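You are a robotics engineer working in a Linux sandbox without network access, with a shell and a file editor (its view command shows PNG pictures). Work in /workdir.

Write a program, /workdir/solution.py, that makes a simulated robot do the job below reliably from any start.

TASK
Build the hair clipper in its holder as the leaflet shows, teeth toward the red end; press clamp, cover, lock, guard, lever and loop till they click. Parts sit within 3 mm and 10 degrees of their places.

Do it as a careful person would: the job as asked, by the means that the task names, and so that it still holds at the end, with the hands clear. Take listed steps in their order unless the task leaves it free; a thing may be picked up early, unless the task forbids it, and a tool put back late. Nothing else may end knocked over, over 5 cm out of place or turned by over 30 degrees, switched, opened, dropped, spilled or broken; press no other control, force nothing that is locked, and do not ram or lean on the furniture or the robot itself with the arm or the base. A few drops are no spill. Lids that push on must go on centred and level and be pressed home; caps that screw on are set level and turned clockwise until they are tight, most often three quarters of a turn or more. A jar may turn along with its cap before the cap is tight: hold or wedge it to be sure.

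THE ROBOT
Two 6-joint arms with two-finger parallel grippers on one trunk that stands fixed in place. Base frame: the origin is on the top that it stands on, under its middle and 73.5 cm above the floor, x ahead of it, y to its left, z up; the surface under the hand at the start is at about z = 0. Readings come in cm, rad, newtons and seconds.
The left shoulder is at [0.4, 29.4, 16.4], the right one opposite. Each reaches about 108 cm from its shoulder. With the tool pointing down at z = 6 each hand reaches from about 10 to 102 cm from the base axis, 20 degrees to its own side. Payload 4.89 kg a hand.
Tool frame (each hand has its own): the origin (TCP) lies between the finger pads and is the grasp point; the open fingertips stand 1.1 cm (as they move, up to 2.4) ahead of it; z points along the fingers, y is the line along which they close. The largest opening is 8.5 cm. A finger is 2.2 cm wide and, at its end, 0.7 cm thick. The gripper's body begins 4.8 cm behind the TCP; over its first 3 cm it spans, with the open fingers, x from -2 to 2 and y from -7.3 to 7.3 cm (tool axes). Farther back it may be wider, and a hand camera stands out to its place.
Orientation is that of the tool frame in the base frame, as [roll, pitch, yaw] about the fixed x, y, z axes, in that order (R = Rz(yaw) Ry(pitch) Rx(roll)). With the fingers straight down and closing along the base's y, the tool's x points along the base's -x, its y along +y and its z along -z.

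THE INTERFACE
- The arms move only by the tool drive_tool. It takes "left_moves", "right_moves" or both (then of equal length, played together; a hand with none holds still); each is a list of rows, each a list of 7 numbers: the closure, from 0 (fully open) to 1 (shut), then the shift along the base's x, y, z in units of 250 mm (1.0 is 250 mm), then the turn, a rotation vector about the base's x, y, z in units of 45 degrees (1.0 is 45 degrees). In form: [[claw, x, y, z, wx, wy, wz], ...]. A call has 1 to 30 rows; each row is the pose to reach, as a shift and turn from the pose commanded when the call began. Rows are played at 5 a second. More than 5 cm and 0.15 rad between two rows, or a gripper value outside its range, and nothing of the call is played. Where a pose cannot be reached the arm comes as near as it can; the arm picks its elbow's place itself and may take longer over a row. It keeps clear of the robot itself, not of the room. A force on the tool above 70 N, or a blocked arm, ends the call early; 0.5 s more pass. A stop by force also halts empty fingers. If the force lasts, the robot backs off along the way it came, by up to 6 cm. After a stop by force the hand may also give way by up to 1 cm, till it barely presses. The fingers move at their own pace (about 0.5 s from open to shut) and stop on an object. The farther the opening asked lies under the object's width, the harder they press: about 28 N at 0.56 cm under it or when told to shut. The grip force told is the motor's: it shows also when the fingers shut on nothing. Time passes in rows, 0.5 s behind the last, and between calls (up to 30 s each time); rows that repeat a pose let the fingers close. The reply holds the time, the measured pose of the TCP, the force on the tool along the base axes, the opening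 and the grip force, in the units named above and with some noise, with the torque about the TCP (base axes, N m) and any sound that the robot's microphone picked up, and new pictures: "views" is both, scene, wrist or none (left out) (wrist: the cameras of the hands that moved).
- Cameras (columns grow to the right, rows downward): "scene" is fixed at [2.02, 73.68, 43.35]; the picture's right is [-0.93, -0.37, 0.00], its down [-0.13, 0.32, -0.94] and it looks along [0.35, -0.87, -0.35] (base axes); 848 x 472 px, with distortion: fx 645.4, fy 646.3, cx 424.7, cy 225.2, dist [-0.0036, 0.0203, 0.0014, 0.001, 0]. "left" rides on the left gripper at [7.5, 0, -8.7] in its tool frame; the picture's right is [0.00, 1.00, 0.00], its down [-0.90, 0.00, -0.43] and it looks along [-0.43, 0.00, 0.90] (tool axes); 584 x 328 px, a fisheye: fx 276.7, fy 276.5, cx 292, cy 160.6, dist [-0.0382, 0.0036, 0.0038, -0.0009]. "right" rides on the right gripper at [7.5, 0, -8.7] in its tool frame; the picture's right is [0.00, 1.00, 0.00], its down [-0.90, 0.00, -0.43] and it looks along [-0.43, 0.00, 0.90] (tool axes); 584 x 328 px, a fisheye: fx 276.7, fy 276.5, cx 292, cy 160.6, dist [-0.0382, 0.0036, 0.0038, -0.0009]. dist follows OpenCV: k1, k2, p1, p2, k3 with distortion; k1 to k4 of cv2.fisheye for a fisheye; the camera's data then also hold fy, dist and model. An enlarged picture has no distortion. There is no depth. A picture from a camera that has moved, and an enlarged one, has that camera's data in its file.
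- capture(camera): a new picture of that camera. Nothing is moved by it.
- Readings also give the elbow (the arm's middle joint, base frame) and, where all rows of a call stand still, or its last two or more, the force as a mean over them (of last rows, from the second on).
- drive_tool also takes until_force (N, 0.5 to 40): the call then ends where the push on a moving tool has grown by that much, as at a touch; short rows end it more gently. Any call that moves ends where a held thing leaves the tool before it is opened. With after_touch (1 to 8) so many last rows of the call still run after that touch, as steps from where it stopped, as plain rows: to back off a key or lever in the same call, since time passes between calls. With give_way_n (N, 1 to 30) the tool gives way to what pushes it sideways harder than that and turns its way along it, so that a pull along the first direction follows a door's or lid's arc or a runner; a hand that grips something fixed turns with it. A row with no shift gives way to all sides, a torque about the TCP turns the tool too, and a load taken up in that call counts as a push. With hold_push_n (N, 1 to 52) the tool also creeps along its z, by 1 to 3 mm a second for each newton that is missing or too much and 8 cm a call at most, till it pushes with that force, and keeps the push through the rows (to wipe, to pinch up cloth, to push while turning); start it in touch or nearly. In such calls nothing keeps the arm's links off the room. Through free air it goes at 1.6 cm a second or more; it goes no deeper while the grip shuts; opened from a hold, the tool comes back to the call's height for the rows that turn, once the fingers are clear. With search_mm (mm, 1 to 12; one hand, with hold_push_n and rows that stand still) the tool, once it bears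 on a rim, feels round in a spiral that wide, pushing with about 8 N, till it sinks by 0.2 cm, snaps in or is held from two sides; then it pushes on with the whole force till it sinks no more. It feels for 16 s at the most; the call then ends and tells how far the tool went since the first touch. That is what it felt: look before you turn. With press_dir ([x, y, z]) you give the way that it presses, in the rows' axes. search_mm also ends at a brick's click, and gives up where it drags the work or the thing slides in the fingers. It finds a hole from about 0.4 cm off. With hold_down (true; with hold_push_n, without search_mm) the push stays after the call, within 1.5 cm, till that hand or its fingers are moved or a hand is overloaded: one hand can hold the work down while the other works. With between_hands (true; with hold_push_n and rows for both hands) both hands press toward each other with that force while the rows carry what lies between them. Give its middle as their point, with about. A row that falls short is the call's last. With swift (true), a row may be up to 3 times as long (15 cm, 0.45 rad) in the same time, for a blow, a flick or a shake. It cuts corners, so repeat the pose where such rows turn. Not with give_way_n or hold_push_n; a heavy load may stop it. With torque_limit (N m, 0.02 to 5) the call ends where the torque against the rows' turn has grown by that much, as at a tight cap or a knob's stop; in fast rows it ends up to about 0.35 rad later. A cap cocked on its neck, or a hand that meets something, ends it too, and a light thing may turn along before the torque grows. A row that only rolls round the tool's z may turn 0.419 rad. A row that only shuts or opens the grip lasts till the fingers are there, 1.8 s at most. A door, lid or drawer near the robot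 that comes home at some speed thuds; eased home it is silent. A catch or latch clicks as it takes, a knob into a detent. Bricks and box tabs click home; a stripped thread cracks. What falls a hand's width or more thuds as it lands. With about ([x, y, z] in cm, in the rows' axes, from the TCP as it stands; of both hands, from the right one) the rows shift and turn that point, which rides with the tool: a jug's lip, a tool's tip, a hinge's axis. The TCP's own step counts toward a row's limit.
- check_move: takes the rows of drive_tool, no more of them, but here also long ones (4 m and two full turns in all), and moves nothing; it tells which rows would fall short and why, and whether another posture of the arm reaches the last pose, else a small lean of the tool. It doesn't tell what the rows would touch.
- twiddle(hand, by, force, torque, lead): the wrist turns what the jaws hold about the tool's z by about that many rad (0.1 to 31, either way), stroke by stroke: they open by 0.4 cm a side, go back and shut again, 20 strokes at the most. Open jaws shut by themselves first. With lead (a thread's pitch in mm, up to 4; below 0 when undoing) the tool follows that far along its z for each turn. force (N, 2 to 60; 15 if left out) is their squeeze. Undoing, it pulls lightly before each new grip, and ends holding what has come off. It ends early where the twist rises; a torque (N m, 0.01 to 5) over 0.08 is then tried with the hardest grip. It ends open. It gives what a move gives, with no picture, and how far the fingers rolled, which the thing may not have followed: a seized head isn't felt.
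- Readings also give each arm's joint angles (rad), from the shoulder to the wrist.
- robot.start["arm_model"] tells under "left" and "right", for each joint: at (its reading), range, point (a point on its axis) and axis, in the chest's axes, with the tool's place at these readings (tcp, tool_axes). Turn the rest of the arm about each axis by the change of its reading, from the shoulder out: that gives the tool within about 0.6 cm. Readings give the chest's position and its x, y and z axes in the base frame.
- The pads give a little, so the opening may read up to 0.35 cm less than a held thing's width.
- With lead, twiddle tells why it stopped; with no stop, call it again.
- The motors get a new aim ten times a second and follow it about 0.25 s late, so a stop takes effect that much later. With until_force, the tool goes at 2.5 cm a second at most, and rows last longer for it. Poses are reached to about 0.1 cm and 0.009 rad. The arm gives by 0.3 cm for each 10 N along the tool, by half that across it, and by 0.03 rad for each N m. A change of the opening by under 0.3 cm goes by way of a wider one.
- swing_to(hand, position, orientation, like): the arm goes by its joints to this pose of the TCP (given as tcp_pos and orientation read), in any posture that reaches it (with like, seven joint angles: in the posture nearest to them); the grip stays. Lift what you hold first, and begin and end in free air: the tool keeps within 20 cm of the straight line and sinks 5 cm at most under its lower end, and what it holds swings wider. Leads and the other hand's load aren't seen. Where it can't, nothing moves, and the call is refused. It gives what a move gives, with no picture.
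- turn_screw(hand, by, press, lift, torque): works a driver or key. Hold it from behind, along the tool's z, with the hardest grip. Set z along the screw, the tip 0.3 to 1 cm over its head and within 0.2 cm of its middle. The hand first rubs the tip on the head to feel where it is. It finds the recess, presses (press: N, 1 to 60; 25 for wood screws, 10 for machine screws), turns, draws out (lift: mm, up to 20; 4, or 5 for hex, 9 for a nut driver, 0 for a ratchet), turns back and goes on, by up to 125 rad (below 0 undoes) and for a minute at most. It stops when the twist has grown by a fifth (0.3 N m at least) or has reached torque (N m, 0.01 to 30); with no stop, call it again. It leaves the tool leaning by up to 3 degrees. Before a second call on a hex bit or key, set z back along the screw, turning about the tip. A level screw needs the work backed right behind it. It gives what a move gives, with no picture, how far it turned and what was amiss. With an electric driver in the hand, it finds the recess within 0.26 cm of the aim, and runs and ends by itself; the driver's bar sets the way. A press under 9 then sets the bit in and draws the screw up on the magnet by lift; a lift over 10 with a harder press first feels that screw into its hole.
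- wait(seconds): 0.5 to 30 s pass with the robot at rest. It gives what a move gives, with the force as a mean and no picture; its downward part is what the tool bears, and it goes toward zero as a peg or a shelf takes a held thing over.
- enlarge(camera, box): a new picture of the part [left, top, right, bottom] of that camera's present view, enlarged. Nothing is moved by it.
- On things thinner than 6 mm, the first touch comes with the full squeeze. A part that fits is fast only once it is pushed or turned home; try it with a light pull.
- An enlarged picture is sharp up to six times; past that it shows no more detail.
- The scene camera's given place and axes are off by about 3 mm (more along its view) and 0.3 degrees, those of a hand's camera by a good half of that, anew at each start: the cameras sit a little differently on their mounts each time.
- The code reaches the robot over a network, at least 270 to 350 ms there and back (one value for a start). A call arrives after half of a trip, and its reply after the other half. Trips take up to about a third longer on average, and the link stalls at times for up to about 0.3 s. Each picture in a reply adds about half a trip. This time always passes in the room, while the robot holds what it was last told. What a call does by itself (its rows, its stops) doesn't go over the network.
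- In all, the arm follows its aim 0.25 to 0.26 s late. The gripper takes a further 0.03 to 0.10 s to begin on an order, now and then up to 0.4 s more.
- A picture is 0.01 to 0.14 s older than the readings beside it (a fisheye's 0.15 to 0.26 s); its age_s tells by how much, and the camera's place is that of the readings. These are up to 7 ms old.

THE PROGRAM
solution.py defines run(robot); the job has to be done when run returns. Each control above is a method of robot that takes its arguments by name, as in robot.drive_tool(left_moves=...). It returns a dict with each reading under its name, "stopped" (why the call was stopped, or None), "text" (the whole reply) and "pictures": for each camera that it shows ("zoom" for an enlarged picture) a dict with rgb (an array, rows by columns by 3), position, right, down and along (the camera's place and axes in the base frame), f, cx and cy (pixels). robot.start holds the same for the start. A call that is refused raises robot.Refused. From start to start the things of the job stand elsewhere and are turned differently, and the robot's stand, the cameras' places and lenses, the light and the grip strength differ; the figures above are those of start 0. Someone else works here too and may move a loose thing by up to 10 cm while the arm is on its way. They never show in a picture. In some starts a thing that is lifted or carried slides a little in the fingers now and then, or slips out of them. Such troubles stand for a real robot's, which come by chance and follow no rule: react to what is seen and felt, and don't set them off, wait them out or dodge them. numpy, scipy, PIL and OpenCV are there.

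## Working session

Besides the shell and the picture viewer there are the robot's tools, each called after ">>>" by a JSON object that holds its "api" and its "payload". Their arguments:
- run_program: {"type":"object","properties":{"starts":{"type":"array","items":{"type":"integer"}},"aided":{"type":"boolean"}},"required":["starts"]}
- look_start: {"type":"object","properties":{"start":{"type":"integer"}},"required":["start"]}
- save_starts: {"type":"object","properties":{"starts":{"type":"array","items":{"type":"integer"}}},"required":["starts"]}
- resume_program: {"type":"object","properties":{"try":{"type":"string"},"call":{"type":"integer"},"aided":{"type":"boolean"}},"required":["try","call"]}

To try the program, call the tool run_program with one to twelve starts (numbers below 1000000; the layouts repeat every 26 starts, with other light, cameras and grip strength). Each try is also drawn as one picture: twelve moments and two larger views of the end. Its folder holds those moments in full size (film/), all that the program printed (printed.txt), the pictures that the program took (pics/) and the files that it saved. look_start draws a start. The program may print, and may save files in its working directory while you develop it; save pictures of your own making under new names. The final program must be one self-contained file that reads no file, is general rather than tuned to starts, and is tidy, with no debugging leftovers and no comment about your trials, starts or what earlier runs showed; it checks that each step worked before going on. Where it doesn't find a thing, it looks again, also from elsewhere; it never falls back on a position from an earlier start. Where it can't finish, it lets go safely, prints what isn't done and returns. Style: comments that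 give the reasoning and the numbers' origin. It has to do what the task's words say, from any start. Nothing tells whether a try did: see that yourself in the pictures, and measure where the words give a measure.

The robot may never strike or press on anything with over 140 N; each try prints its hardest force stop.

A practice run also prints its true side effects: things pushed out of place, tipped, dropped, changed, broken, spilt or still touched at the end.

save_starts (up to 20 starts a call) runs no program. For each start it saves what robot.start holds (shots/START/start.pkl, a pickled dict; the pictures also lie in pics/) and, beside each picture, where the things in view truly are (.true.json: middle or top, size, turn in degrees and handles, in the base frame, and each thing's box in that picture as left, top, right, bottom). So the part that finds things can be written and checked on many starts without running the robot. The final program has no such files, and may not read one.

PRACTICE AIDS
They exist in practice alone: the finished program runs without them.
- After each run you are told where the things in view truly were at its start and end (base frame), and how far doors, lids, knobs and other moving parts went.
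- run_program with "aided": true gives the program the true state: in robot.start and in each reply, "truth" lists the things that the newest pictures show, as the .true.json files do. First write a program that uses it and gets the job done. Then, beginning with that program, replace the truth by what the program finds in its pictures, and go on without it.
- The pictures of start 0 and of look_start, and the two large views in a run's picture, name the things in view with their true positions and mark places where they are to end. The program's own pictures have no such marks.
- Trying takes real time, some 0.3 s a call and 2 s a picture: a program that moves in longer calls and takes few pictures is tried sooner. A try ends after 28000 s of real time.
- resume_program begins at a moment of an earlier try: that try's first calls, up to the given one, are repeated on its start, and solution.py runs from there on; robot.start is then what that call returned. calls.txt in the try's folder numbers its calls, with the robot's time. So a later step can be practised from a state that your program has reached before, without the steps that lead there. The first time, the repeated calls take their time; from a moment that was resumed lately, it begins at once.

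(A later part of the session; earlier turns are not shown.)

```bash
cd /workdir && cat src/40_arm.py src/50_room.py
```

```text
# ---------------------------------------------------------------- one arm

UPRIGHT = np.diag([-1.0, 1, -1, 1])     # between the tool's frame and the hand's
CAMERA_LEAN = np.radians(25.42)
CAMERA = np.array([[0, np.cos(CAMERA_LEAN), np.sin(CAMERA_LEAN), -7.5], [1, 0, 0, 0],
                   [0, np.sin(CAMERA_LEAN), -np.cos(CAMERA_LEAN), 8.73], [0, 0, 0, 1]])     # as built, hand's frame
OPEN = 8.5
WRIST_OFFSET = 13.4     # the tool stands this far beside the plane of the arm (arm_model)
HAND_BALLS = 14
WRIST_RANGE = 172.0     # the last joint's range is 175 degrees


def tip_depth(width):
    """How far the fingertips lie under the TCP: each rides on a 5.75 cm link, 1.1 cm deep when open."""
    return np.sqrt(5.749 ** 2 - (width / 2 - 0.55) ** 2) - 3.3


class Stopped(Exception):
    """A move through what should have been free air did not get to its end."""


class Arm:
    """Moves one hand and takes its camera's pictures."""

    def __init__(self, robot, name):
        self.robot, self.name = robot, name
        self.side = 1 if name == "left" else -1
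        self.base = np.array(robot.start["arm_model"][name]["point"][0][:2], float)
        self.heard = ""
        self.read(robot.start)
        self.aim = self.pose.copy()
        self.opening = OPEN
        self.lens = robot.start["pictures"][name]
        # The pictures' places differ from the tool's readings by a constant shift; the readings are used.
        self.shift = np.array(self.lens["position"]) - (self.pose @ CAMERA)[:3, 3]
        self.mount = np.eye(4)      # how the camera really sits, from where it should

    def read(self, reply):
        self.reply = reply
        self.heard += " ".join(line for line in reply["text"].splitlines() if line.startswith("heard"))
        tool = np.eye(4)
        tool[:3, :3] = Rotation.from_euler("xyz", reply[self.name + "_orientation"]).as_matrix()
        tool[:3, 3] = reply[self.name + "_tcp_pos"]
        self.pose = tool @ UPRIGHT
        self.width = reply[self.name + "_width"]
        self.force = np.array(reply.get(self.name + "_mean force", reply[self.name + "_wrist_force"]), float)
        self.joints = np.array(reply[self.name + "_joint angles"], float)

    def heading(self, T):
        """The way that the arm's plane points when the hand is at T."""
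        dx, dy = T[:2, 3] - self.base
        return np.degrees(np.arctan2(dy, dx) + self.side * np.arcsin(min(1, WRIST_OFFSET / np.hypot(dx, dy))))

    def wrist(self, T):
        return wrap(yaw_of(T) - self.heading(T))

    def balls(self, T, opening):
        """Hand and arm at T as balls (x, y, z, radius), the hand's first; None where the arm can't reach."""
        hand = [(0, 0, z, 4.3) for z in (9, 13, 17, 21, 25)] + [(-8.2, 0, 9.5, 3.3)]
        for side in (1, -1):
            hand += [(0, side * (opening / 2 + 0.3), z, 1.2) for z in (-1.2, 0.5)]
            hand += [(0, side * (opening / 2 + 1.5), 2.8, 2.0), (0, side * (4.2 + 0.12 * opening), 6.2, 2.3)]
        hand = np.array(hand, float)
        hand[:, :3] = apply(T, hand[:, :3])
        # Link lengths are those of arm_model: 24.2 and 10 to the wrist, forearm 39.2, upper arm 42.5.
        head = apply(T, [0, 0, 24.2])
        plane = pose(*self.base, 16.4, self.heading(pose(*head)))
        x, _, z = apply(inv(plane), head) - [10, 0, 0]
        span = np.hypot(x, z)
        if not 15 < span < 80.5:
            return None
        rise = np.arctan2(z, x) + np.arccos((span ** 2 + 42.5 ** 2 - 39.2 ** 2) / (2 * span * 42.5))
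        ex, ez, y = 42.5 * np.cos(rise), 42.5 * np.sin(rise), -self.side * WRIST_OFFSET
        joints = np.array([(x + 10, y, z, 4.5), (x, y, z, 5), (x, 0, z, 4.5), (ex, 0, ez, 5.5), (ex, y, ez, 6.5),
                           (0, y, 0, 6.5), (0, 0, 0, 7), (0, 0, -14, 7)])
        links = np.vstack([np.linspace(a, b, 2 + int(np.linalg.norm(b - a) / 5)) for a, b in zip(joints, joints[1:])])
        links[:, :3] = apply(plane, links[:, :3])
        return np.vstack([hand, links])

    def line(self, A, B, step=4.0):
        """Poses from A to B, eased at both ends; the wrist turns the way that its stops allow."""
        leans = [untwist(pose(yaw=-yaw_of(T)) @ T)[3:] for T in (A, B)]

        def at(f):
            T = pose(*(A[:3, 3] + f * (B[:3, 3] - A[:3, 3])))
            yaw = self.heading(T) + self.wrist(A) + f * (self.wrist(B) - self.wrist(A))
            return T @ pose(yaw=yaw) @ twist(np.r_[0, 0, 0, leans[0] + f * (leans[1] - leans[0])])
        marks = np.linspace(0, 1, 25)
        gaps = np.array([untwist(inv(at(a)) @ at(b)) for a, b in zip(marks, marks[1:])])
        # A row may be 5 cm and 0.15 rad long.
        cost = np.r_[0, np.cumsum(np.maximum(np.linalg.norm(gaps[:, :3], axis=1) / step,
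                                             np.linalg.norm(gaps[:, 3:], axis=1) / 0.13) + 1e-9)]
        pace = np.ones(int(np.ceil(cost[-1])))
        if len(pace) > 1:
            pace = np.r_[0.4, pace, 0.4]
        return [at(f) for f in np.interp(np.cumsum(pace) / pace.sum() * cost[-1], cost, marks)]

    def rows(self, poses):
        return [[float(x) for x in (1 - self.opening / OPEN, *(T[:3, 3] - self.aim[:3, 3]) / 25,
                                    *untwist(T @ inv(self.aim))[3:] / (np.pi / 4))] for T in poses]

    def play(self, poses, **options):
        """Drives through the poses; gives why that was stopped, or None."""
        for first in range(0, len(poses), 30):
            part = poses[first:first + 30]
            self.read(self.robot.drive_tool(**{self.name + "_moves": self.rows(part)}, **options))
            self.aim = part[-1]
            if self.reply["stopped"]:
                self.aim = self.pose.copy()
                return self.reply["stopped"]
        return None

    def go(self, *goals, step=4.0):
        """Through free air by way of these poses."""
        poses = [self.aim]
        for goal in goals:
            poses += self.line(poses[-1], goal, step)
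        why = self.play(poses[1:] + poses[-1:])
        if why or np.linalg.norm(self.pose[:3, 3] - goals[-1][:3, 3]) > 1.0:
            self.aim = self.pose.copy()
            raise Stopped(f"the {self.name} hand did not get where it should: {why}")

    def trim(self, goal, tolerance=0.04, tries=8):
        """The joints stick and land up to 0.1 cm off, but the readings are exact: correct until they agree."""
        for _ in range(tries):
            error = goal[:3, 3] - self.pose[:3, 3]
            if np.linalg.norm(error[:2]) < tolerance and abs(error[2]) < 2 * tolerance:
                return
            aim = self.aim.copy()
            aim[:3, 3] += 0.8 * error
            self.play([aim])

    def fingers(self, opening):
        self.opening = float(np.clip(opening, 0, OPEN))
        self.play([self.aim] * 2)

    def can_reach(self, goal):
        rows = self.rows(self.line(self.aim, goal))
        return "fall short" not in self.robot.check_move(**{self.name + "_moves": rows})["text"]

    def advance(self, way, force, step=0.15):
        """Moves by way (base axes) until the push has grown by force; tells whether it has. The stop comes
        0.25 s late, which with rows of 0.15 cm is 0.19 cm or 6 N."""
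        count = int(np.ceil(np.linalg.norm(way) / step))
        return self.play([pose(*(np.array(way) * k / count)) @ self.aim for k in range(1, count + 1)],
                         until_force=force) is not None

    def feel_round(self):
        """Lets a thing that bears on a rim find its way in."""
        self.play([self.aim] * 3, hold_push_n=8, search_mm=2)
        self.aim = self.pose.copy()

    def hider(self):
        return hand_shape(self.width), self.pose

    def view_of(self, picture):
        camera = np.eye(4)
        U, _, V = np.linalg.svd(np.c_[picture["right"], picture["down"], picture["along"]])
        camera[:3, :3], camera[:3, 3] = U @ V, np.array(picture["position"]) - self.shift
        return View(picture, camera @ self.mount)

    def look(self):
        return self.view_of(self.robot.capture(camera=self.name)["pictures"][self.name])

    def look_at(self, point, radius):
        """An enlarged picture of what lies within radius of the point."""
        whole = View(self.lens, self.pose @ CAMERA @ self.mount)
        half = np.clip(radius * whole.scale(point), 45, whole.size[1] / 2)
        middle = np.clip(whole.project(point), half, whole.size - half)
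        box = [int(x) for x in np.r_[middle - half, middle + half]]
        return self.view_of(self.robot.enlarge(camera=self.name, box=box)["pictures"]["zoom"])


# ---------------------------------------------------------------- keeping clear

LEAFLET_SECTION = [(-9.65, 0), (9.65, 0), (5.65, 26.5)]     # its stand from the side, (y, z)
LEAFLET_HALF_WIDTH = 21.0
PEDESTAL = np.array([(0, 0, z, 5.0) for z in (2, 6, 10, 14)] + [(-1, 0, z, 3.0) for z in range(18, 60, 5)])
BUILT_HEIGHT = 7.2      # of the holder with the whole clipper in it
CARRY_HEIGHT = 8.5      # of the lowest thing that moves with the hand


def gap_between(balls, others):
    return (np.linalg.norm(balls[:, None, :3] - others[:, :3], axis=2) - balls[:, 3:] - others[:, 3]).min()


def gap_to(balls, T, ends, section):
    """Least gap from balls to a counter-clockwise convex section (y, z), drawn out along x between the ends."""
    p = apply(inv(T), balls[:, :3])
    side = np.roll(section, -1, 0) - np.array(section)
    q = p[:, None, 1:] - section
    foot = np.clip((q * side).sum(2) / (side ** 2).sum(1), 0, 1)[..., None] * side
    across = np.linalg.norm(q - foot, axis=2).min(1)
    across[(side[:, 0] * q[..., 1] > side[:, 1] * q[..., 0]).all(1)] *= -1
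    along = np.maximum(ends[0] - p[:, 0], p[:, 0] - ends[1])
    distance = np.where((across > 0) & (along > 0), np.hypot(across, along), np.maximum(across, along))
    return (distance - balls[:, 3]).min()


def gap_to_box(balls, T, low, high):
    return gap_to(balls, T, (low[0], high[0]),
                  [(low[1], low[2]), (high[1], low[2]), (high[1], high[2]), (low[1], high[2])])


class Room:
    """What a moving arm has to keep clear of; the robot itself guards only against its own body."""

    def __init__(self, arms):
        self.arms = arms
        self.leaflets = []
        # Walls stand just beyond the table's right and front edges; until seen, they are taken to be near.
        self.right, self.front = arms[1].base[1] - 8, 68.0

    def rest_pose(self, arm):
        """High up and turned inward, which swings the shoulder's motor back and out of the other hand's way."""
        return pose(*arm.base, 0, -arm.side * 45) @ pose(26, -arm.side * WRIST_OFFSET, 67)

    def clearance(self, arm, T, opening, load=None, other_at=None):
        """The room to spare (cm) with the hand at T and the other at rest; below zero it must not go there."""
        balls = arm.balls(T, opening)
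        if balls is None or abs(arm.wrist(T)) > WRIST_RANGE:
            return -10.0
        hand, own = balls[:HAND_BALLS], balls[-12:]
        if load is not None:
            balls = np.vstack([balls, np.c_[apply(T, load), np.full(len(load), 0.5)]])
        other = self.arms[arm is self.arms[0]]
        others = other.balls(self.rest_pose(other) if other_at is None else other_at, OPEN)
        # The margins toward the robot's own parts are those at which check_move begins to object.
        gaps = [gap_between(balls, others) - 2.0, gap_between(balls, PEDESTAL), gap_between(hand, own) - 2.0,
                (hand[:6, 2] - hand[:6, 3]).min() - 1.5, (balls[:-4, 1] - balls[:-4, 3]).min() - (self.right - 2),
                self.front + 2 - (balls[:, 0] + balls[:, 3]).max()]
        gaps += [gap_to(balls, leaflet, (-LEAFLET_HALF_WIDTH, LEAFLET_HALF_WIDTH), LEAFLET_SECTION) - 0.7
                 for leaflet in self.leaflets]
        return min(gaps)

    def route(self, arm, goal, load=None):
        """Poses that lead to the goal: back along the fingers, across over everything low, and in again."""
        start, other = arm.aim, self.arms[arm is self.arms[0]]
        lowest = np.vstack([[(x, y, -2.5) for x in (-1.1, 1.1) for y in (-5, 5)]] + ([] if load is None else [load]))

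        def backed_off(T, height):
            return T @ pose(z=max(0, height - apply(T, lowest)[:, 2].min()) / T[2, 2])

        def spare(T):
            return self.clearance(arm, T, arm.opening, load, other.aim)

        def passable(stops, need):
            return all(spare(T) >= need for A, B in zip(stops, stops[1:]) for T in arm.line(A, B, 3.0))
        if np.linalg.norm(np.cross(goal[:3, 3] - start[:3, 3], goal[:3, 2])) < 1.0 and \
                np.linalg.norm(untwist(inv(start) @ goal)[3:]) < 0.2:
            return [goal]
        ways = []
        for height in (CARRY_HEIGHT, 15, 30, 45, 56):
            A, B = backed_off(start, height), backed_off(goal, height)
            ways.append([start, A, B, goal])
            for x, y, wrist in np.ndindex(3, 5, 2):
                via = pose(20 + 10 * x, 12 * y - 24, min(A[2, 3], B[2, 3]))
                ways.append([start, A, via @ pose(yaw=arm.heading(via) + arm.wrist((A, B)[wrist])), B, goal])
        ways.sort(key=lambda way: len(way) + sum(np.linalg.norm((A - B)[:3, 3]) for A, B in zip(way, way[1:])))
        for need in np.minimum([1.0, 0.0, -1.0], min(spare(start), spare(goal)) - np.array([0.3, 0.6, 1.0])):
            for way in ways:
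                if passable(way, need):
                    return way[1:]
        raise Stopped(f"the {arm.name} hand has no free way")
```

```bash
cd /workdir && cat src/55_find.py src/60_holds.py
```

```text
# ---------------------------------------------------------------- finding things on the table

TABLE_BACK = -4.0       # the robot stands at the table's back edge
LEFT_END = 62.0         # of the part of the table that is searched
REST_HEIGHT = 1.4       # the thin parts lie on a ribbed rest
# The parts' mean colours against the table's, as tones_of gives them.
TONES = {"shell": (-.64, -.07, .1), "slider": (-.13, .57, -.51), "board": (-.17, -.28, -.2), "motor": (.23, -.03, 0),
         "battery": (.04, -.38, .5), "clamp": (.42, .07, -.88), "cover": (-.21, -.06, .06), "block": (.67, -.04, .01),
         "gold plate": (.24, .14, -.66), "steel plate": (.56, -.04, .04), "lock": (-.39, .8, -.02),
         "guard": (-.35, -.1, .11), "lever": (.36, -.07, .05), "loop": (-.24, -.61, .06)}


def log_colours(view, points):
    """The logarithm of the colour at each of a two-dimensional array of points, and which of them are in sight."""
    pixels = view.project(points)
    return np.log(view.sample(pixels) + 8), view.inside(pixels)


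def find_leaflets(views):
    """The poses of the leaflets on their stands, by the rim of the bright paper against the dark table."""
    slope = unit(np.r_[0, np.subtract(LEAFLET_SECTION[2], LEAFLET_SECTION[0])])
    foot = np.r_[0, LEAFLET_SECTION[0][0], 0.3]
    rim = [(foot + [x, 0, 0], -slope) for x in np.linspace(-19, 19, 14)]
    # From outside the stand's foot plate ends the bright patch, from inside the sloping sheet does.
    rim += [(foot + [side * LEAFLET_HALF_WIDTH, 0, 0] + way * d, np.array([side, 0, 0]))
            for side in (1, -1) for way in (slope, np.array([0, 1, 0])) for d in (2, 4, 6, 8)]
    points, outward = np.array(rim).transpose(1, 0, 2)

    def merits(places, offset):
        turns = Rotation.from_euler("z", places[:, 2:], degrees=True).as_matrix()
        merit = []
        for view in views:
            (inner, seen), (outer, also) = (log_colours(view, np.einsum("nij,kj->nki", turns, points + d * outward)
                                                        + (places * [1, 1, 0])[:, None]) for d in (-offset, offset))
            merit.append((np.clip((inner - outer).min(2) / 0.4, -1, 1) * (seen & also)).mean(1))
        return np.max(merit, axis=0)
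    places = np.mgrid[40:72:1.5, -40:95:1.5, -105:-74:3.0].reshape(3, -1).T      # a leaflet faces the robot
    merit, found = merits(places, 1.3), []
    while len(found) < 2 and merit.max() > 0.3:
        near = places[merit.argmax()] + np.mgrid[-1.8:1.9:0.3, -1.8:1.9:0.3, -4:4.1:0.8].reshape(3, -1).T
        x, y, yaw = near[(merits(near, 0.4) + merits(near, 0.8)).argmax()]
        found.append(pose(x, y, 0, yaw))
        merit[np.abs(places[:, 1] - y) < 2 * LEAFLET_HALF_WIDTH] = 0
    return found


def find_right_edge(view, base):
    """Where the table ends beyond the arm's base: the first line along which its colour steps."""
    ys = np.arange(base[1] - 6.5, base[1] - 28, -0.25)
    colours, _ = log_colours(view, np.array([[(x, y, 0) for x in np.arange(18, 50.0)] for y in ys]))
    steps = np.median(np.linalg.norm(colours[4:] - colours[:-4], axis=2), axis=1)
    return ys[2 + np.argmax(steps > min(0.1, 0.5 * steps.max()))]


def find_holder(view, shape):
    """The holder is the one wooden thing that is over 6 cm wide; its x points to the red end."""
    grid = np.mgrid[12:50:0.25, -40:40:0.25, 2:3].reshape(3, 152, 320).transpose(1, 2, 0)
    colours, seen = log_colours(view, grid)
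    warmth = colours[..., 0] - colours[..., 2]
    wood = ((warmth > np.median(warmth) + 0.25) & seen).astype(np.uint8)
    wood = cv2.morphologyEx(cv2.morphologyEx(wood, cv2.MORPH_CLOSE, np.ones((3, 3))), cv2.MORPH_OPEN,
                            cv2.getStructuringElement(cv2.MORPH_ELLIPSE, (25, 25)))
    count, labels = cv2.connectedComponents(wood)
    T, quality = max((place_of(view, shape, pose(*grid[labels == label].mean(0)[:2]), 3, np.arange(0, 360, 2.0))
                      for label in range(1, count)), key=lambda f: f[1], default=(None, 0))
    if quality < 0.2:
        return None
    ends = [T, T @ pose(yaw=180)]
    tops = [apply(end, [(x, y, 3.86) for x in (7.3, 7.9, 8.5) for y in (-0.8, 0, 0.8)]) for end in ends]
    colours, _ = log_colours(view, np.array(tops))
    return ends[(colours[..., 0] - colours[..., 1]).max(1).argmax()]


def free_table(view, room, balls, solids):
    """Which pixels show the table or what lies loose on it. balls: the arms. solids: (corners, pose)."""
    pixels = np.dstack(np.meshgrid(*(np.arange(n) for n in view.size)))
    x, y, _ = view.meet(pixels, 0).transpose(2, 0, 1)
    free = ((x > TABLE_BACK) & (x < room.front) & (y > room.right + 1) & (y < LEFT_END + 4)).astype(np.uint8)
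    cube = np.array(list(np.ndindex(3, 3, 3))) - 1.0
    hulls = [ball[:3] + ball[3] * unit(cube) for ball in balls] + [apply(T, corners) for corners, T in solids]
    for hull in hulls:
        if ((hull - view.camera[:3, 3]) @ view.camera[:3, 2]).min() > 1:
            cv2.fillConvexPoly(free, cv2.convexHull(view.project(hull).astype(np.int32)), 0)
    return cv2.erode(free, np.ones((9, 9))) > 0


def spots(view, free):
    """The outlines (pixels) of what stands out from the table by its sharp edges."""
    slope = np.linalg.norm(np.concatenate(np.gradient(np.log(view.smooth + 8), axis=(0, 1)), axis=2), axis=2)
    edges = ((slope > max(0.05, 4 * np.median(slope[free]))) & free).astype(np.uint8)
    edges = cv2.morphologyEx(edges, cv2.MORPH_CLOSE, np.ones((5, 5)))
    return [outline[:, 0] for outline in cv2.findContours(edges, cv2.RETR_EXTERNAL, cv2.CHAIN_APPROX_SIMPLE)[0]]


def tones_of(view, free):
    """Each pixel's colour against the table's, which takes out the light's: as brightness, redness and blueness."""
    colours = np.log(view.smooth + 8)
    red, green, blue = (colours - np.median(colours[free], axis=0)).transpose(2, 0, 1)
    return np.dstack([green, red - green, blue - green])


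def off_tone(part, tone):
    """How unlike the part's a tone is, in units of what lamps and cameras do to it."""
    usual = np.array(TONES[part.name])
    return np.linalg.norm((tone - usual) / np.r_[0.22, 0.05 + 0.2 * np.abs(usual[1:]).max() * np.ones(2)], axis=-1)


def merit_of(view, tones, part, T, quality):
    """How well a fit explains the picture: the share of edges found, less for a wrong colour or what is cut off."""
    pixels = view.project(apply(T, part.shape.inner))
    seen = view.inside(pixels)
    if seen.mean() < 0.5:
        return 0.0
    column, row = pixels[seen].astype(int).T
    return quality * seen.mean() * np.exp(-(off_tone(part, tones[row, column].mean(0)) / 4) ** 2)


def sightings(view, free, parts):
    """The ways to explain a spot on the table by one of the parts, as (merit, part, pose)."""
    tones, found = tones_of(view, free), []
    scale = view.scale(view.meet(view.size / 2, 0))
    blurred = {part: cv2.blur(tones, (1 + int(0.6 * part.size[0] * scale),) * 2) for part in parts}
    for outline in spots(view, free):
        middle, sides, _ = cv2.minAreaRect(view.meet(outline, 0.8)[:, :2].astype(np.float32))
        rows, columns = np.nonzero(cv2.fillPoly(np.zeros(free.shape, np.uint8), [outline], 1))
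        for part in parts:
            if (np.sort(sides) < 0.7 * part.size).any():
                continue
            off = off_tone(part, blurred[part][rows, columns])
            if off.min() > 3:
                continue
            length = part.size[1]
            # Shadows make a spot about 2 cm larger than its part; a still larger one holds several things.
            near, radius = middle, abs(max(sides) - length) / 2 + 0.5
            if radius > 2.3 + length / 4:
                near, radius = view.meet([columns[off.argmin()], rows[off.argmin()]], 1)[:2], length / 2 + 0.5
            start = pose(*(near - part.shape.middle[:2]), REST_HEIGHT * part.on_rest)
            turns = np.arange(0, 360 / part.fold, 4 if length > 6 else 9)
            found += [(merit_of(view, tones, part, T, quality), part, T)
                      for T, quality in placings(view, part.shape, start, radius, turns, keep=2)]
    return found


def share_out(found, lying):
    """Adds to lying (part: pose) each part's best sighting that no better one has claimed."""
    for merit, part, T in sorted(found, key=lambda f: -f[0]):
        middle = np.r_[apply(T, part.shape.middle), 0][None]
        if merit > 0.25 and part not in lying and \
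                all(gap_to_box(middle, U, other.low - [0, 0, 3], other.high + [0, 0, 3]) > 0.3 for other, U in lying.items()):
            lying[part] = T
# ---------------------------------------------------------------- choosing a hold

SPARE_OPENING = 1.2     # the fingers come down this much wider than the part
LOOK_HEIGHT = 10.0      # over the grip: from there the camera has the part near the middle of its picture


class Hold:
    """A way to take a part. turn: by how much it is taken as turned, where that looks the same. Only the
    part's own grip, upright, is direct: with any other it is first moved to a better spot."""

    def __init__(self, part, arm, turn, crosswise, flip, lean):
        self.part, self.arm, self.turn, self.lean = part, arm, pose(yaw=turn), lean
        tips, self.width = part.cross if crosswise else part.grip
        self.tips = tips @ pose(yaw=flip)
        self.key = (arm.name, crosswise, (turn + flip) % 360, lean)
        self.direct = not crosswise and not lean
        # Unflipped, the camera looks from the tail, with most of the shell in sight.
        self.cost = (flip > 0) if self.direct else 20 + crosswise + abs(lean) / 5

    def grip(self, place):
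        """The hand in the frame of the part at place, with the fingertips' lower corners clear of the table."""
        lean = np.radians(self.lean)
        lift = max(0, 0.03 + 1.1 * abs(np.sin(lean)) - place[2, 3] - self.tips[2, 3])
        return self.tips @ twist([0, 0, lift, 0, lean, 0]) @ pose(z=tip_depth(self.width))

    def hand(self, place):
        return place @ self.turn @ self.grip(place)


def holds_of(part, arms):
    return [Hold(part, arm, 360 * k // part.fold, crosswise, flip, lean)
            for arm in arms for k in range(part.fold) for crosswise in (False, True) for flip in (0, 180)
            for lean in (0, 15, -15, 30, -30, 45, -45)]


def trouble_with(hold, place, room, boxes, seat):
    """What counts against a hold, from 0 up; infinite where the arm can't do it. boxes: what stands around."""
    arm, hand, opening = hold.arm, hold.hand(place), hold.width + SPARE_OPENING
    spare = min(room.clearance(arm, hand @ pose(z=z), opening) for z in (0, 5, LOOK_HEIGHT))
    if hold.direct:
        spare = min(spare, room.clearance(arm, seat @ hold.grip(place), opening))
    balls = arm.balls(hand, opening)
    if spare < 0:
        return np.inf
    crowded = min((gap_to_box(balls[:HAND_BALLS], *box) for box in boxes), default=1.0)
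    return 2 * max(0, 2 - spare) + 60 * max(0, 0.3 - crowded)


def best_hold(holds, place, room, boxes, seat, arm_at_work):
    best, least = None, np.inf
    for cost, _, hold in sorted((hold.cost + 2 * (hold.arm is not arm_at_work), k, hold) for k, hold in enumerate(holds)):
        if cost < least:
            cost += trouble_with(hold, place, room, boxes, seat)
            if cost < least:
                best, least = hold, cost
    return best
```

```bash
cd /workdir && cat src/80_job.py
```

```text
# ---------------------------------------------------------------- the job

ALL_ROUND = np.arange(0, 360, 4.0)
SQUEEZE = 0.8           # the fingers are asked this far under the part's width, for their full force
GIVE = 0.03             # cm by which the arm gives for each newton
FOUND = 0.42            # the least share of a part's edges that counts as seeing it
LEAFLET_CORNERS = np.array([(x, y, z) for x in (-LEAFLET_HALF_WIDTH, LEAFLET_HALF_WIDTH) for y, z in LEAFLET_SECTION])


class Failed(Exception):
    """A step did not work."""


def camera_over(point, yaw, distance):
    """The upright hand's pose that has the point in the middle of its camera's picture."""
    camera = pose(yaw=yaw) @ CAMERA
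    return pose(*(point - camera[:3, 2] * distance - camera[:3, 3]), yaw)


class Job:
    def __init__(self, robot):
        self.robot = robot
        self.arms = [Arm(robot, "left"), Arm(robot, "right")]
        self.room = Room(self.arms)
        self.parts = leaflet_steps()
        self.holder = holder_shape()
        self.holder_at = None
        self.shell_in_holder = SHELL_IN_HOLDER
        self.built = []
        self.lying = {}     # where the parts on the table were last seen
        self.lost_at = {}   # where a part that is missing was last known to be

    def seat_of(self, part):
        return self.holder_at @ self.shell_in_holder @ part.seat

    def travel(self, goal, load=None):
        self.arm.go(*self.room.route(self.arm, goal, load), step=4.0 if load is None else 3.0)

    def use(self, arm):
        """One arm works while the other rests."""
        if arm is not self.arm:
            self.travel(self.room.rest_pose(self.arm))
            self.arm = arm

    # ------------------------------------------------------------ looking round

    def survey(self):
        """Each arm in turn looks over its half of the table and learns how its camera sits."""
        for arm in self.arms:
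            arm.go(pose(z=max(0, 34 - arm.pose[2, 3])) @ arm.pose)      # well over the leaflets, 26.5 cm high
        wide, found = [], []
        for arm in self.arms[::-1]:
            self.use(arm)
            for x, y in ((30, 25), (26, 8), (34, 15)):
                self.travel(pose(x, y * arm.side, 50))
                wide.append(arm.look())
                self.room.leaflets = find_leaflets(wide)
                if self.holder_at is None:
                    self.holder_at = find_holder(wide[-1], self.holder)
                if self.room.leaflets and self.holder_at is not None:
                    break
            else:
                raise Failed("the holder or the leaflet is not to be seen")
            self.room.right = find_right_edge(wide[0], self.arms[1].base)
            self.room.front = apply(self.room.leaflets[0], LEAFLET_CORNERS)[:, 0].max()
            found += self.sweep(self.parts)
            self.calibrate()
        share_out(found, self.lying)

    def sweep(self, parts):
        """Sightings on this arm's half of the table: from outside and from inside, to see round the arm's base."""
        side, found = self.arm.side, []
        for hand, y in ((pose(25, 8 * side, 50, 90 * side), 14), (pose(34, 42.2 * side + 3.7, 50, -90 * side), 34)):
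            self.travel(hand)
            for x in (15, 48):
                found += self.sight(np.array([x, y * side, 0.0]), 22, parts)
        return found

    def sight(self, point, radius, parts):
        view = self.arm.look_at(point, radius)
        balls = np.vstack([arm.balls(arm.pose, arm.opening)[6:] for arm in self.arms] + [PEDESTAL])
        solids = [(LEAFLET_CORNERS, T) for T in self.room.leaflets] + [(self.holder.hull, self.holder_at)]
        return sightings(view, free_table(view, self.room, balls, solids), parts)

    def search(self, part):
        """Looks round where the part was last known to be, and then over the whole table."""
        self.arm.opening = OPEN
        if part in self.lost_at:
            x, y = self.lost_at.pop(part)
            over = [pose(x + dx, y, 34, yaw) for dx in (0, -6) for yaw in (0, 45, -45, 90, -90)]
            self.travel(max(over, key=lambda T: min(1, self.room.clearance(self.arm, T, OPEN))))
            share_out([s for s in self.sight(np.array([x, y, 0]), 15, [part]) if s[0] > 0.4], self.lying)
        if part not in self.lying:
            found = []
            for arm in sorted(self.arms, key=lambda arm: arm is not self.arm):
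                self.use(arm)
                found += self.sweep(self.parts[len(self.built):])
            self.lying = {}
            share_out(found, self.lying)
        if part not in self.lying:
            raise Failed("it is nowhere to be seen")

    def calibrate(self):
        """Finds how the camera sits on its mount, and the holder's exact place, from four sides of the holder."""
        arm, views = self.arm, []
        arm.opening = OPEN
        sides = [(camera_over(apply(self.holder_at, [x, 0, 2]), yaw_of(self.holder_at) + turn, distance), x, distance)
                 for x, turn, distance in ((0, 90, 26), (6, 0, 18), (-6, 180, 18), (0, -90, 26))]
        for T, x, distance in sorted(sides, key=lambda side: arm.wrist(side[0]) * arm.side):
            point = apply(self.holder_at, [x, 0, 2])
            options = [camera_over(point, yaw_of(T) + turn, distance + more) for more in (0, 8) for turn in (0, 25, -25)]
            self.travel(max(options, key=lambda T: min(1, self.room.clearance(arm, T, OPEN))))
            view, hiders = arm.look_at(point, distance / 2), [arm.hider()]
            views.append((view, view.camera, hiders, place_of(view, self.holder, self.holder_at, 1.5, (-2, 0, 2), hiders)[0]))
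        # The mount is off by about 0.15 cm and 3 mrad; the holder stands level on the table.
        spread, u = np.array([0.2, 0.2, 0.3, 0.005, 0.005, 0.005, 0.5, 0.5, 0.03, 0, 0, 0.02]), np.zeros(12)
        start = views[0][3]

        def misfit(u):
            misses = []
            for (view, camera, _, _), (points, pixels, normals, _) in zip(views, seen):
                view.camera = camera @ twist(u[:6])
                miss = view.project(apply(start @ twist(u[6:]), points)) - pixels
                misses.append((miss * normals).sum(1) / view.scale(start[:3, 3]))
            return np.concatenate(misses)
        for first, reach, tolerance in ((True, 0.1, 0.2), (False, 0.1, 0.04), (False, 0.08, 0.03)):
            seen = []
            for view, camera, hiders, alone in views:
                view.camera = camera @ twist(u[:6])
                seen.append(matches(view, self.holder, alone if first else start @ twist(u[6:]), reach, hiders))
            u = settle(misfit, np.concatenate([s[3] for s in seen]), u, spread, tolerance)
        arm.mount, self.holder_at = arm.mount @ twist(u[:6]), start @ twist(u[6:])

    # ------------------------------------------------------------ picking up

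    def boxes_around(self, part):
        boxes = [(T, other.low, other.high) for other, T in self.lying.items() if other is not part]
        boxes.append((self.holder_at, (-11.5, -4.5, 0), (11.5, 4.5, 1.2)))
        return boxes + [(self.holder_at, (-11.5, -3.5, 0), (10.5, 3, BUILT_HEIGHT))]

    def choose(self, part, holds):
        hold = best_hold(holds, self.lying[part], self.room, self.boxes_around(part), self.seat_of(part), self.arm)
        if hold is None:
            raise Failed("no hand can get at it")
        return hold

    def pick(self, part):
        """Takes the part from the table; gives the hold and the part's pose in the hand."""
        holds = holds_of(part, self.arms)
        for _ in range(8):
            if part not in self.lying:
                self.search(part)
            hold = self.choose(part, holds)
            self.use(hold.arm)
            arm = self.arm
            arm.opening = min(OPEN, hold.width + 3)
            self.travel(hold.hand(self.lying[part]) @ pose(z=LOOK_HEIGHT))
            if not self.recognise(part):
                continue
            hold = self.choose(part, holds)
            if hold.arm is not arm:
                continue
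            arm.opening = hold.width + SPARE_OPENING
            above = part.high[2] - hold.tips[2, 3] + 0.3
            self.travel(hold.hand(self.lying[part]) @ pose(z=above + 1.2))
            if not arm.can_reach(hold.hand(self.lying[part])):
                holds = [other for other in holds if other.key != hold.key]
                continue
            held = self.grasp(part, hold, above)
            if held is not None:
                return hold, held
        raise Failed("it could not be picked up")

    def recognise(self, part):
        """Looks at where the part was last seen, and notes where it lies now."""
        T = self.lying.pop(part)
        view = self.arm.look_at(apply(T, part.shape.middle), part.shape.reach + 2)
        self.lost_at[part] = apply(T, part.shape.middle)[:2]
        T, quality = max((place_of(view, part.shape, pose(z=level - T[2, 3]) @ T, 2, ALL_ROUND, [self.arm.hider()])
                          for level in {0, REST_HEIGHT * part.on_rest}), key=lambda f: f[1])
        if quality > FOUND:
            self.lying[part] = T
        return quality > FOUND

    def close_view(self, part, T):
        return self.arm.look_at(apply(T, part.shape.middle), min(7, part.shape.reach + 1))

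    def grasp(self, part, hold, above):
        """From just over the part: a last look, down and close. Gives its pose in the hand, or None."""
        arm, T = self.arm, self.lying[part]
        T, quality = fit(self.close_view(part, T), part.shape, T, [0.2, 0.2, 0, 0, 0, 0.05], [arm.hider()])
        if quality < FOUND:
            return None
        hand = hold.hand(T)
        arm.go(hand @ pose(z=above))
        arm.trim(hand @ pose(z=above), 0.07)
        arm.advance(hand[:3, 3] - arm.pose[:3, 3], 5, 0.4)
        if np.linalg.norm(hand[:3, 3] - arm.pose[:3, 3]) > 0.3:
            return None
        arm.trim(hand, 0.06, 4)
        arm.fingers(hold.width - SQUEEZE)
        if not self.holding(hold):
            arm.fingers(hold.width + SPARE_OPENING)
            return None
        del self.lying[part]
        # The pads have centred and squared it; it still lies at its level.
        square = arm.pose @ inv(hold.grip(T))
        square = pose(*square[:2, 3], T[2, 3], yaw_of(square))
        T, _ = fit(self.close_view(part, square), part.shape, square, [0.1, 0.1, 0, 0, 0, 0.02], [arm.hider()])
        return inv(arm.pose) @ T

    def holding(self, hold):
        return abs(self.arm.width - hold.width) < 0.35

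    def in_fingers(self, view, part, held):
        """The part's pose in the hand now, or None: between the pads it can slide, and turn about the closing line."""
        hand, hiders = self.arm.pose, [self.arm.hider()]
        about = hand @ pose(*apply(held, part.shape.middle))
        T, quality = fit(view, part.shape, hand @ held, [0.1, 0.1, 0, 0, 0, 0.02], hiders, about)
        quality += 0.05     # more freedom always fits a little better
        for x, z, pitch in sorted(np.ndindex(3, 3, 3), key=np.count_nonzero):
            start = about @ twist([(0, 0.5, -0.5)[x], 0, -0.5 * z, 0, (0, 0.25, -0.25)[pitch], 0])
            moved, better = fit(view, part.shape, start @ inv(about) @ hand @ held, [0.3, 0.05, 0.3, 0.01, 0.15, 0.01],
                                hiders, start, (0.3, 0.2, 0.12, 0.07, 0.05, 0.05))
            if better > quality:
                T, quality = moved, better
            if quality > 0.68:
                break
        return inv(hand) @ T if quality > FOUND else None

    def move_aside(self, part, hold, held):
        """Sets the part down on a free spot from which its own grip can take it."""
        arm, boxes = self.arm, self.boxes_around(part)
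        direct = [other for other in holds_of(part, self.arms) if other.direct and not other.cost]
        own, now = pose(*part.shape.middle[:2]), arm.pose @ held
        places = [(np.hypot(x - now[0, 3], y - now[1, 3]) + abs(turn) / 30, pose(x, y, 0, yaw_of(now) + turn) @ inv(own))
                  for x in range(14, 46, 3) for y in range(-30, 31, 3) for turn in (0, 45, -45, 90, -90)]
        for _, T in sorted(places, key=lambda place: place[0]):
            balls = np.c_[apply(T, part.box), np.full(len(part.box), 3.0)]
            if all(gap_to_box(balls, *box) > 0 for box in boxes) and \
                    trouble_with(hold, T @ inv(hold.turn), self.room, boxes, self.seat_of(part)) == 0 and \
                    any(trouble_with(other, T, self.room, boxes, self.seat_of(part)) == 0 for other in direct):
                break
        else:
            raise Failed("there is no free spot to take it anew")
        self.travel(pose(z=1.2) @ T @ inv(held), apply(held, part.box))
        arm.advance([0, 0, -1.6], 3)
        arm.fingers(hold.width + SPARE_OPENING)
        self.lying[part] = T

    # ------------------------------------------------------------ building in

    def site(self, view, hiders):
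        """Where this picture has the holder and the shell. Taken from the same picture as the part in the hand,
        what is left of the camera's error drops out between them."""
        shell = self.parts[0]
        hiders = hiders + [(part.shape, self.seat_of(part)) for part in self.built[1:]]
        in_holder = [(shell.shape, self.seat_of(shell))] if self.built else []
        H, _ = fit(view, self.holder, self.holder_at, [0.05, 0.05, 0, 0, 0, 0.003], hiders + in_holder)
        S = H @ self.shell_in_holder
        if self.built:
            S, _ = fit(view, shell.shape, S, [0.05, 0.05, 0, 0, 0, 0.005], hiders)
        return H, S

    def site_view(self, part, point):
        return self.arm.look_at(point, 6.5 if part.shape.reach > 5 else 4.5)

    def seat_seen(self, view, part, hiders):
        _, S = self.site(view, hiders)
        if part.name == "guard":
            # It clips onto the steel plate, which has some play on its pins.
            plate, lock = self.built[-2:]
            T, _ = fit(view, plate.shape, S @ plate.seat, [0.05, 0.1, 0, 0, 0, 0.02], hiders + [(lock.shape, S @ lock.seat)])
            S = T @ inv(plate.seat)
        return S @ part.seat

    def lower(self, part, goal):
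        """Brings the hand down to the goal; tells whether the part is home."""
        arm = self.arm
        arm.heard = ""

        def gap():
            return arm.pose[2, 3] - goal[2, 3] - part.drop

        above = pose(z=part.entry + 0.3) @ goal
        arm.go(above)
        arm.trim(above)
        if part.pivots:
            arm.advance([0, 0, -0.75], 2, 0.06)
            if gap() > part.entry - 0.3:
                return False
        else:
            arm.advance([0, 0, -part.entry - 0.6], 5 if part.clicks else 3)
            if gap() > 0.15 and "snap" not in arm.heard:
                arm.feel_round()
        if not part.clicks:
            return gap() < 0.15
        # At some 24 N the parts begin to slide in the fingers, and the guard levers the lock off.
        for force in (9, 14):
            if "snap" not in arm.heard and gap() > -0.4:
                arm.advance([0, 0, -gap() - 0.2 - GIVE * force], force, 0.1)
        return "snap" in arm.heard

    def insert(self, part, hold, held):
        """Puts the part on its seat and lets go, or else lays it down again; tells whether it is on its seat."""
        arm, hover = self.arm, pose(z=5 if part.pivots else part.entry + 1.5)
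        for _ in range(4):
            self.travel(hover @ self.seat_of(part) @ inv(held), apply(held, part.box))
            view = self.site_view(part, apply(arm.pose @ held, part.shape.middle) - [0, 0, hover[2, 3] / 2.5])
            now = self.in_fingers(view, part, held)
            if now is None:
                break
            held = now
            if self.lower(part, self.seat_seen(view, part, [arm.hider(), (part.shape, arm.pose @ held)]) @ inv(held)):
                arm.fingers(hold.width + 0.6)
                arm.go(pose(z=2) @ arm.aim)
                arm.opening = OPEN
                arm.go(pose(z=2.5) @ arm.aim)
                return True
        self.move_aside(part, hold, held)
        return False

    def seated(self, part):
        """Whether the picture has the part on its seat."""
        arm = self.arm
        view, hiders = self.site_view(part, apply(self.seat_of(part), part.shape.middle)), [arm.hider()]
        self.built.append(part)
        H, S = self.site(view, hiders)
        self.shell_in_holder = inv(H) @ S
        T, quality = fit(view, part.shape, S @ part.seat, [0.15, 0.15, 0, 0.02, 0.02, 0.05], hiders)
        print("  seated", untwist(inv(S @ part.seat) @ T), "%.2f" % quality, "shell", untwist(self.shell_in_holder)[[0, 1, 5]])
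        return True

    def build_in(self, part):
        for _ in range(6):
            hold, held = self.pick(part)
            try:
                if not hold.direct:
                    self.move_aside(part, hold, held)
                elif self.insert(part, hold, held) and self.seated(part):
                    return
            except Stopped:
                if self.holding(hold):
                    raise
                self.lost_at[part] = self.arm.pose[:2, 3]
        raise Failed("it would not go in")

    def run(self):
        try:
            self.survey()
            for part in self.parts[len(self.built):]:
                self.build_in(part)
            self.travel(self.room.rest_pose(self.arm))
        except (Failed, Stopped, self.robot.Refused) as trouble:
            print(f"Stopped: {trouble}. Not built in:", ", ".join(part.name for part in self.parts[len(self.built):]))


def run(robot):
    Job(robot).run()
```

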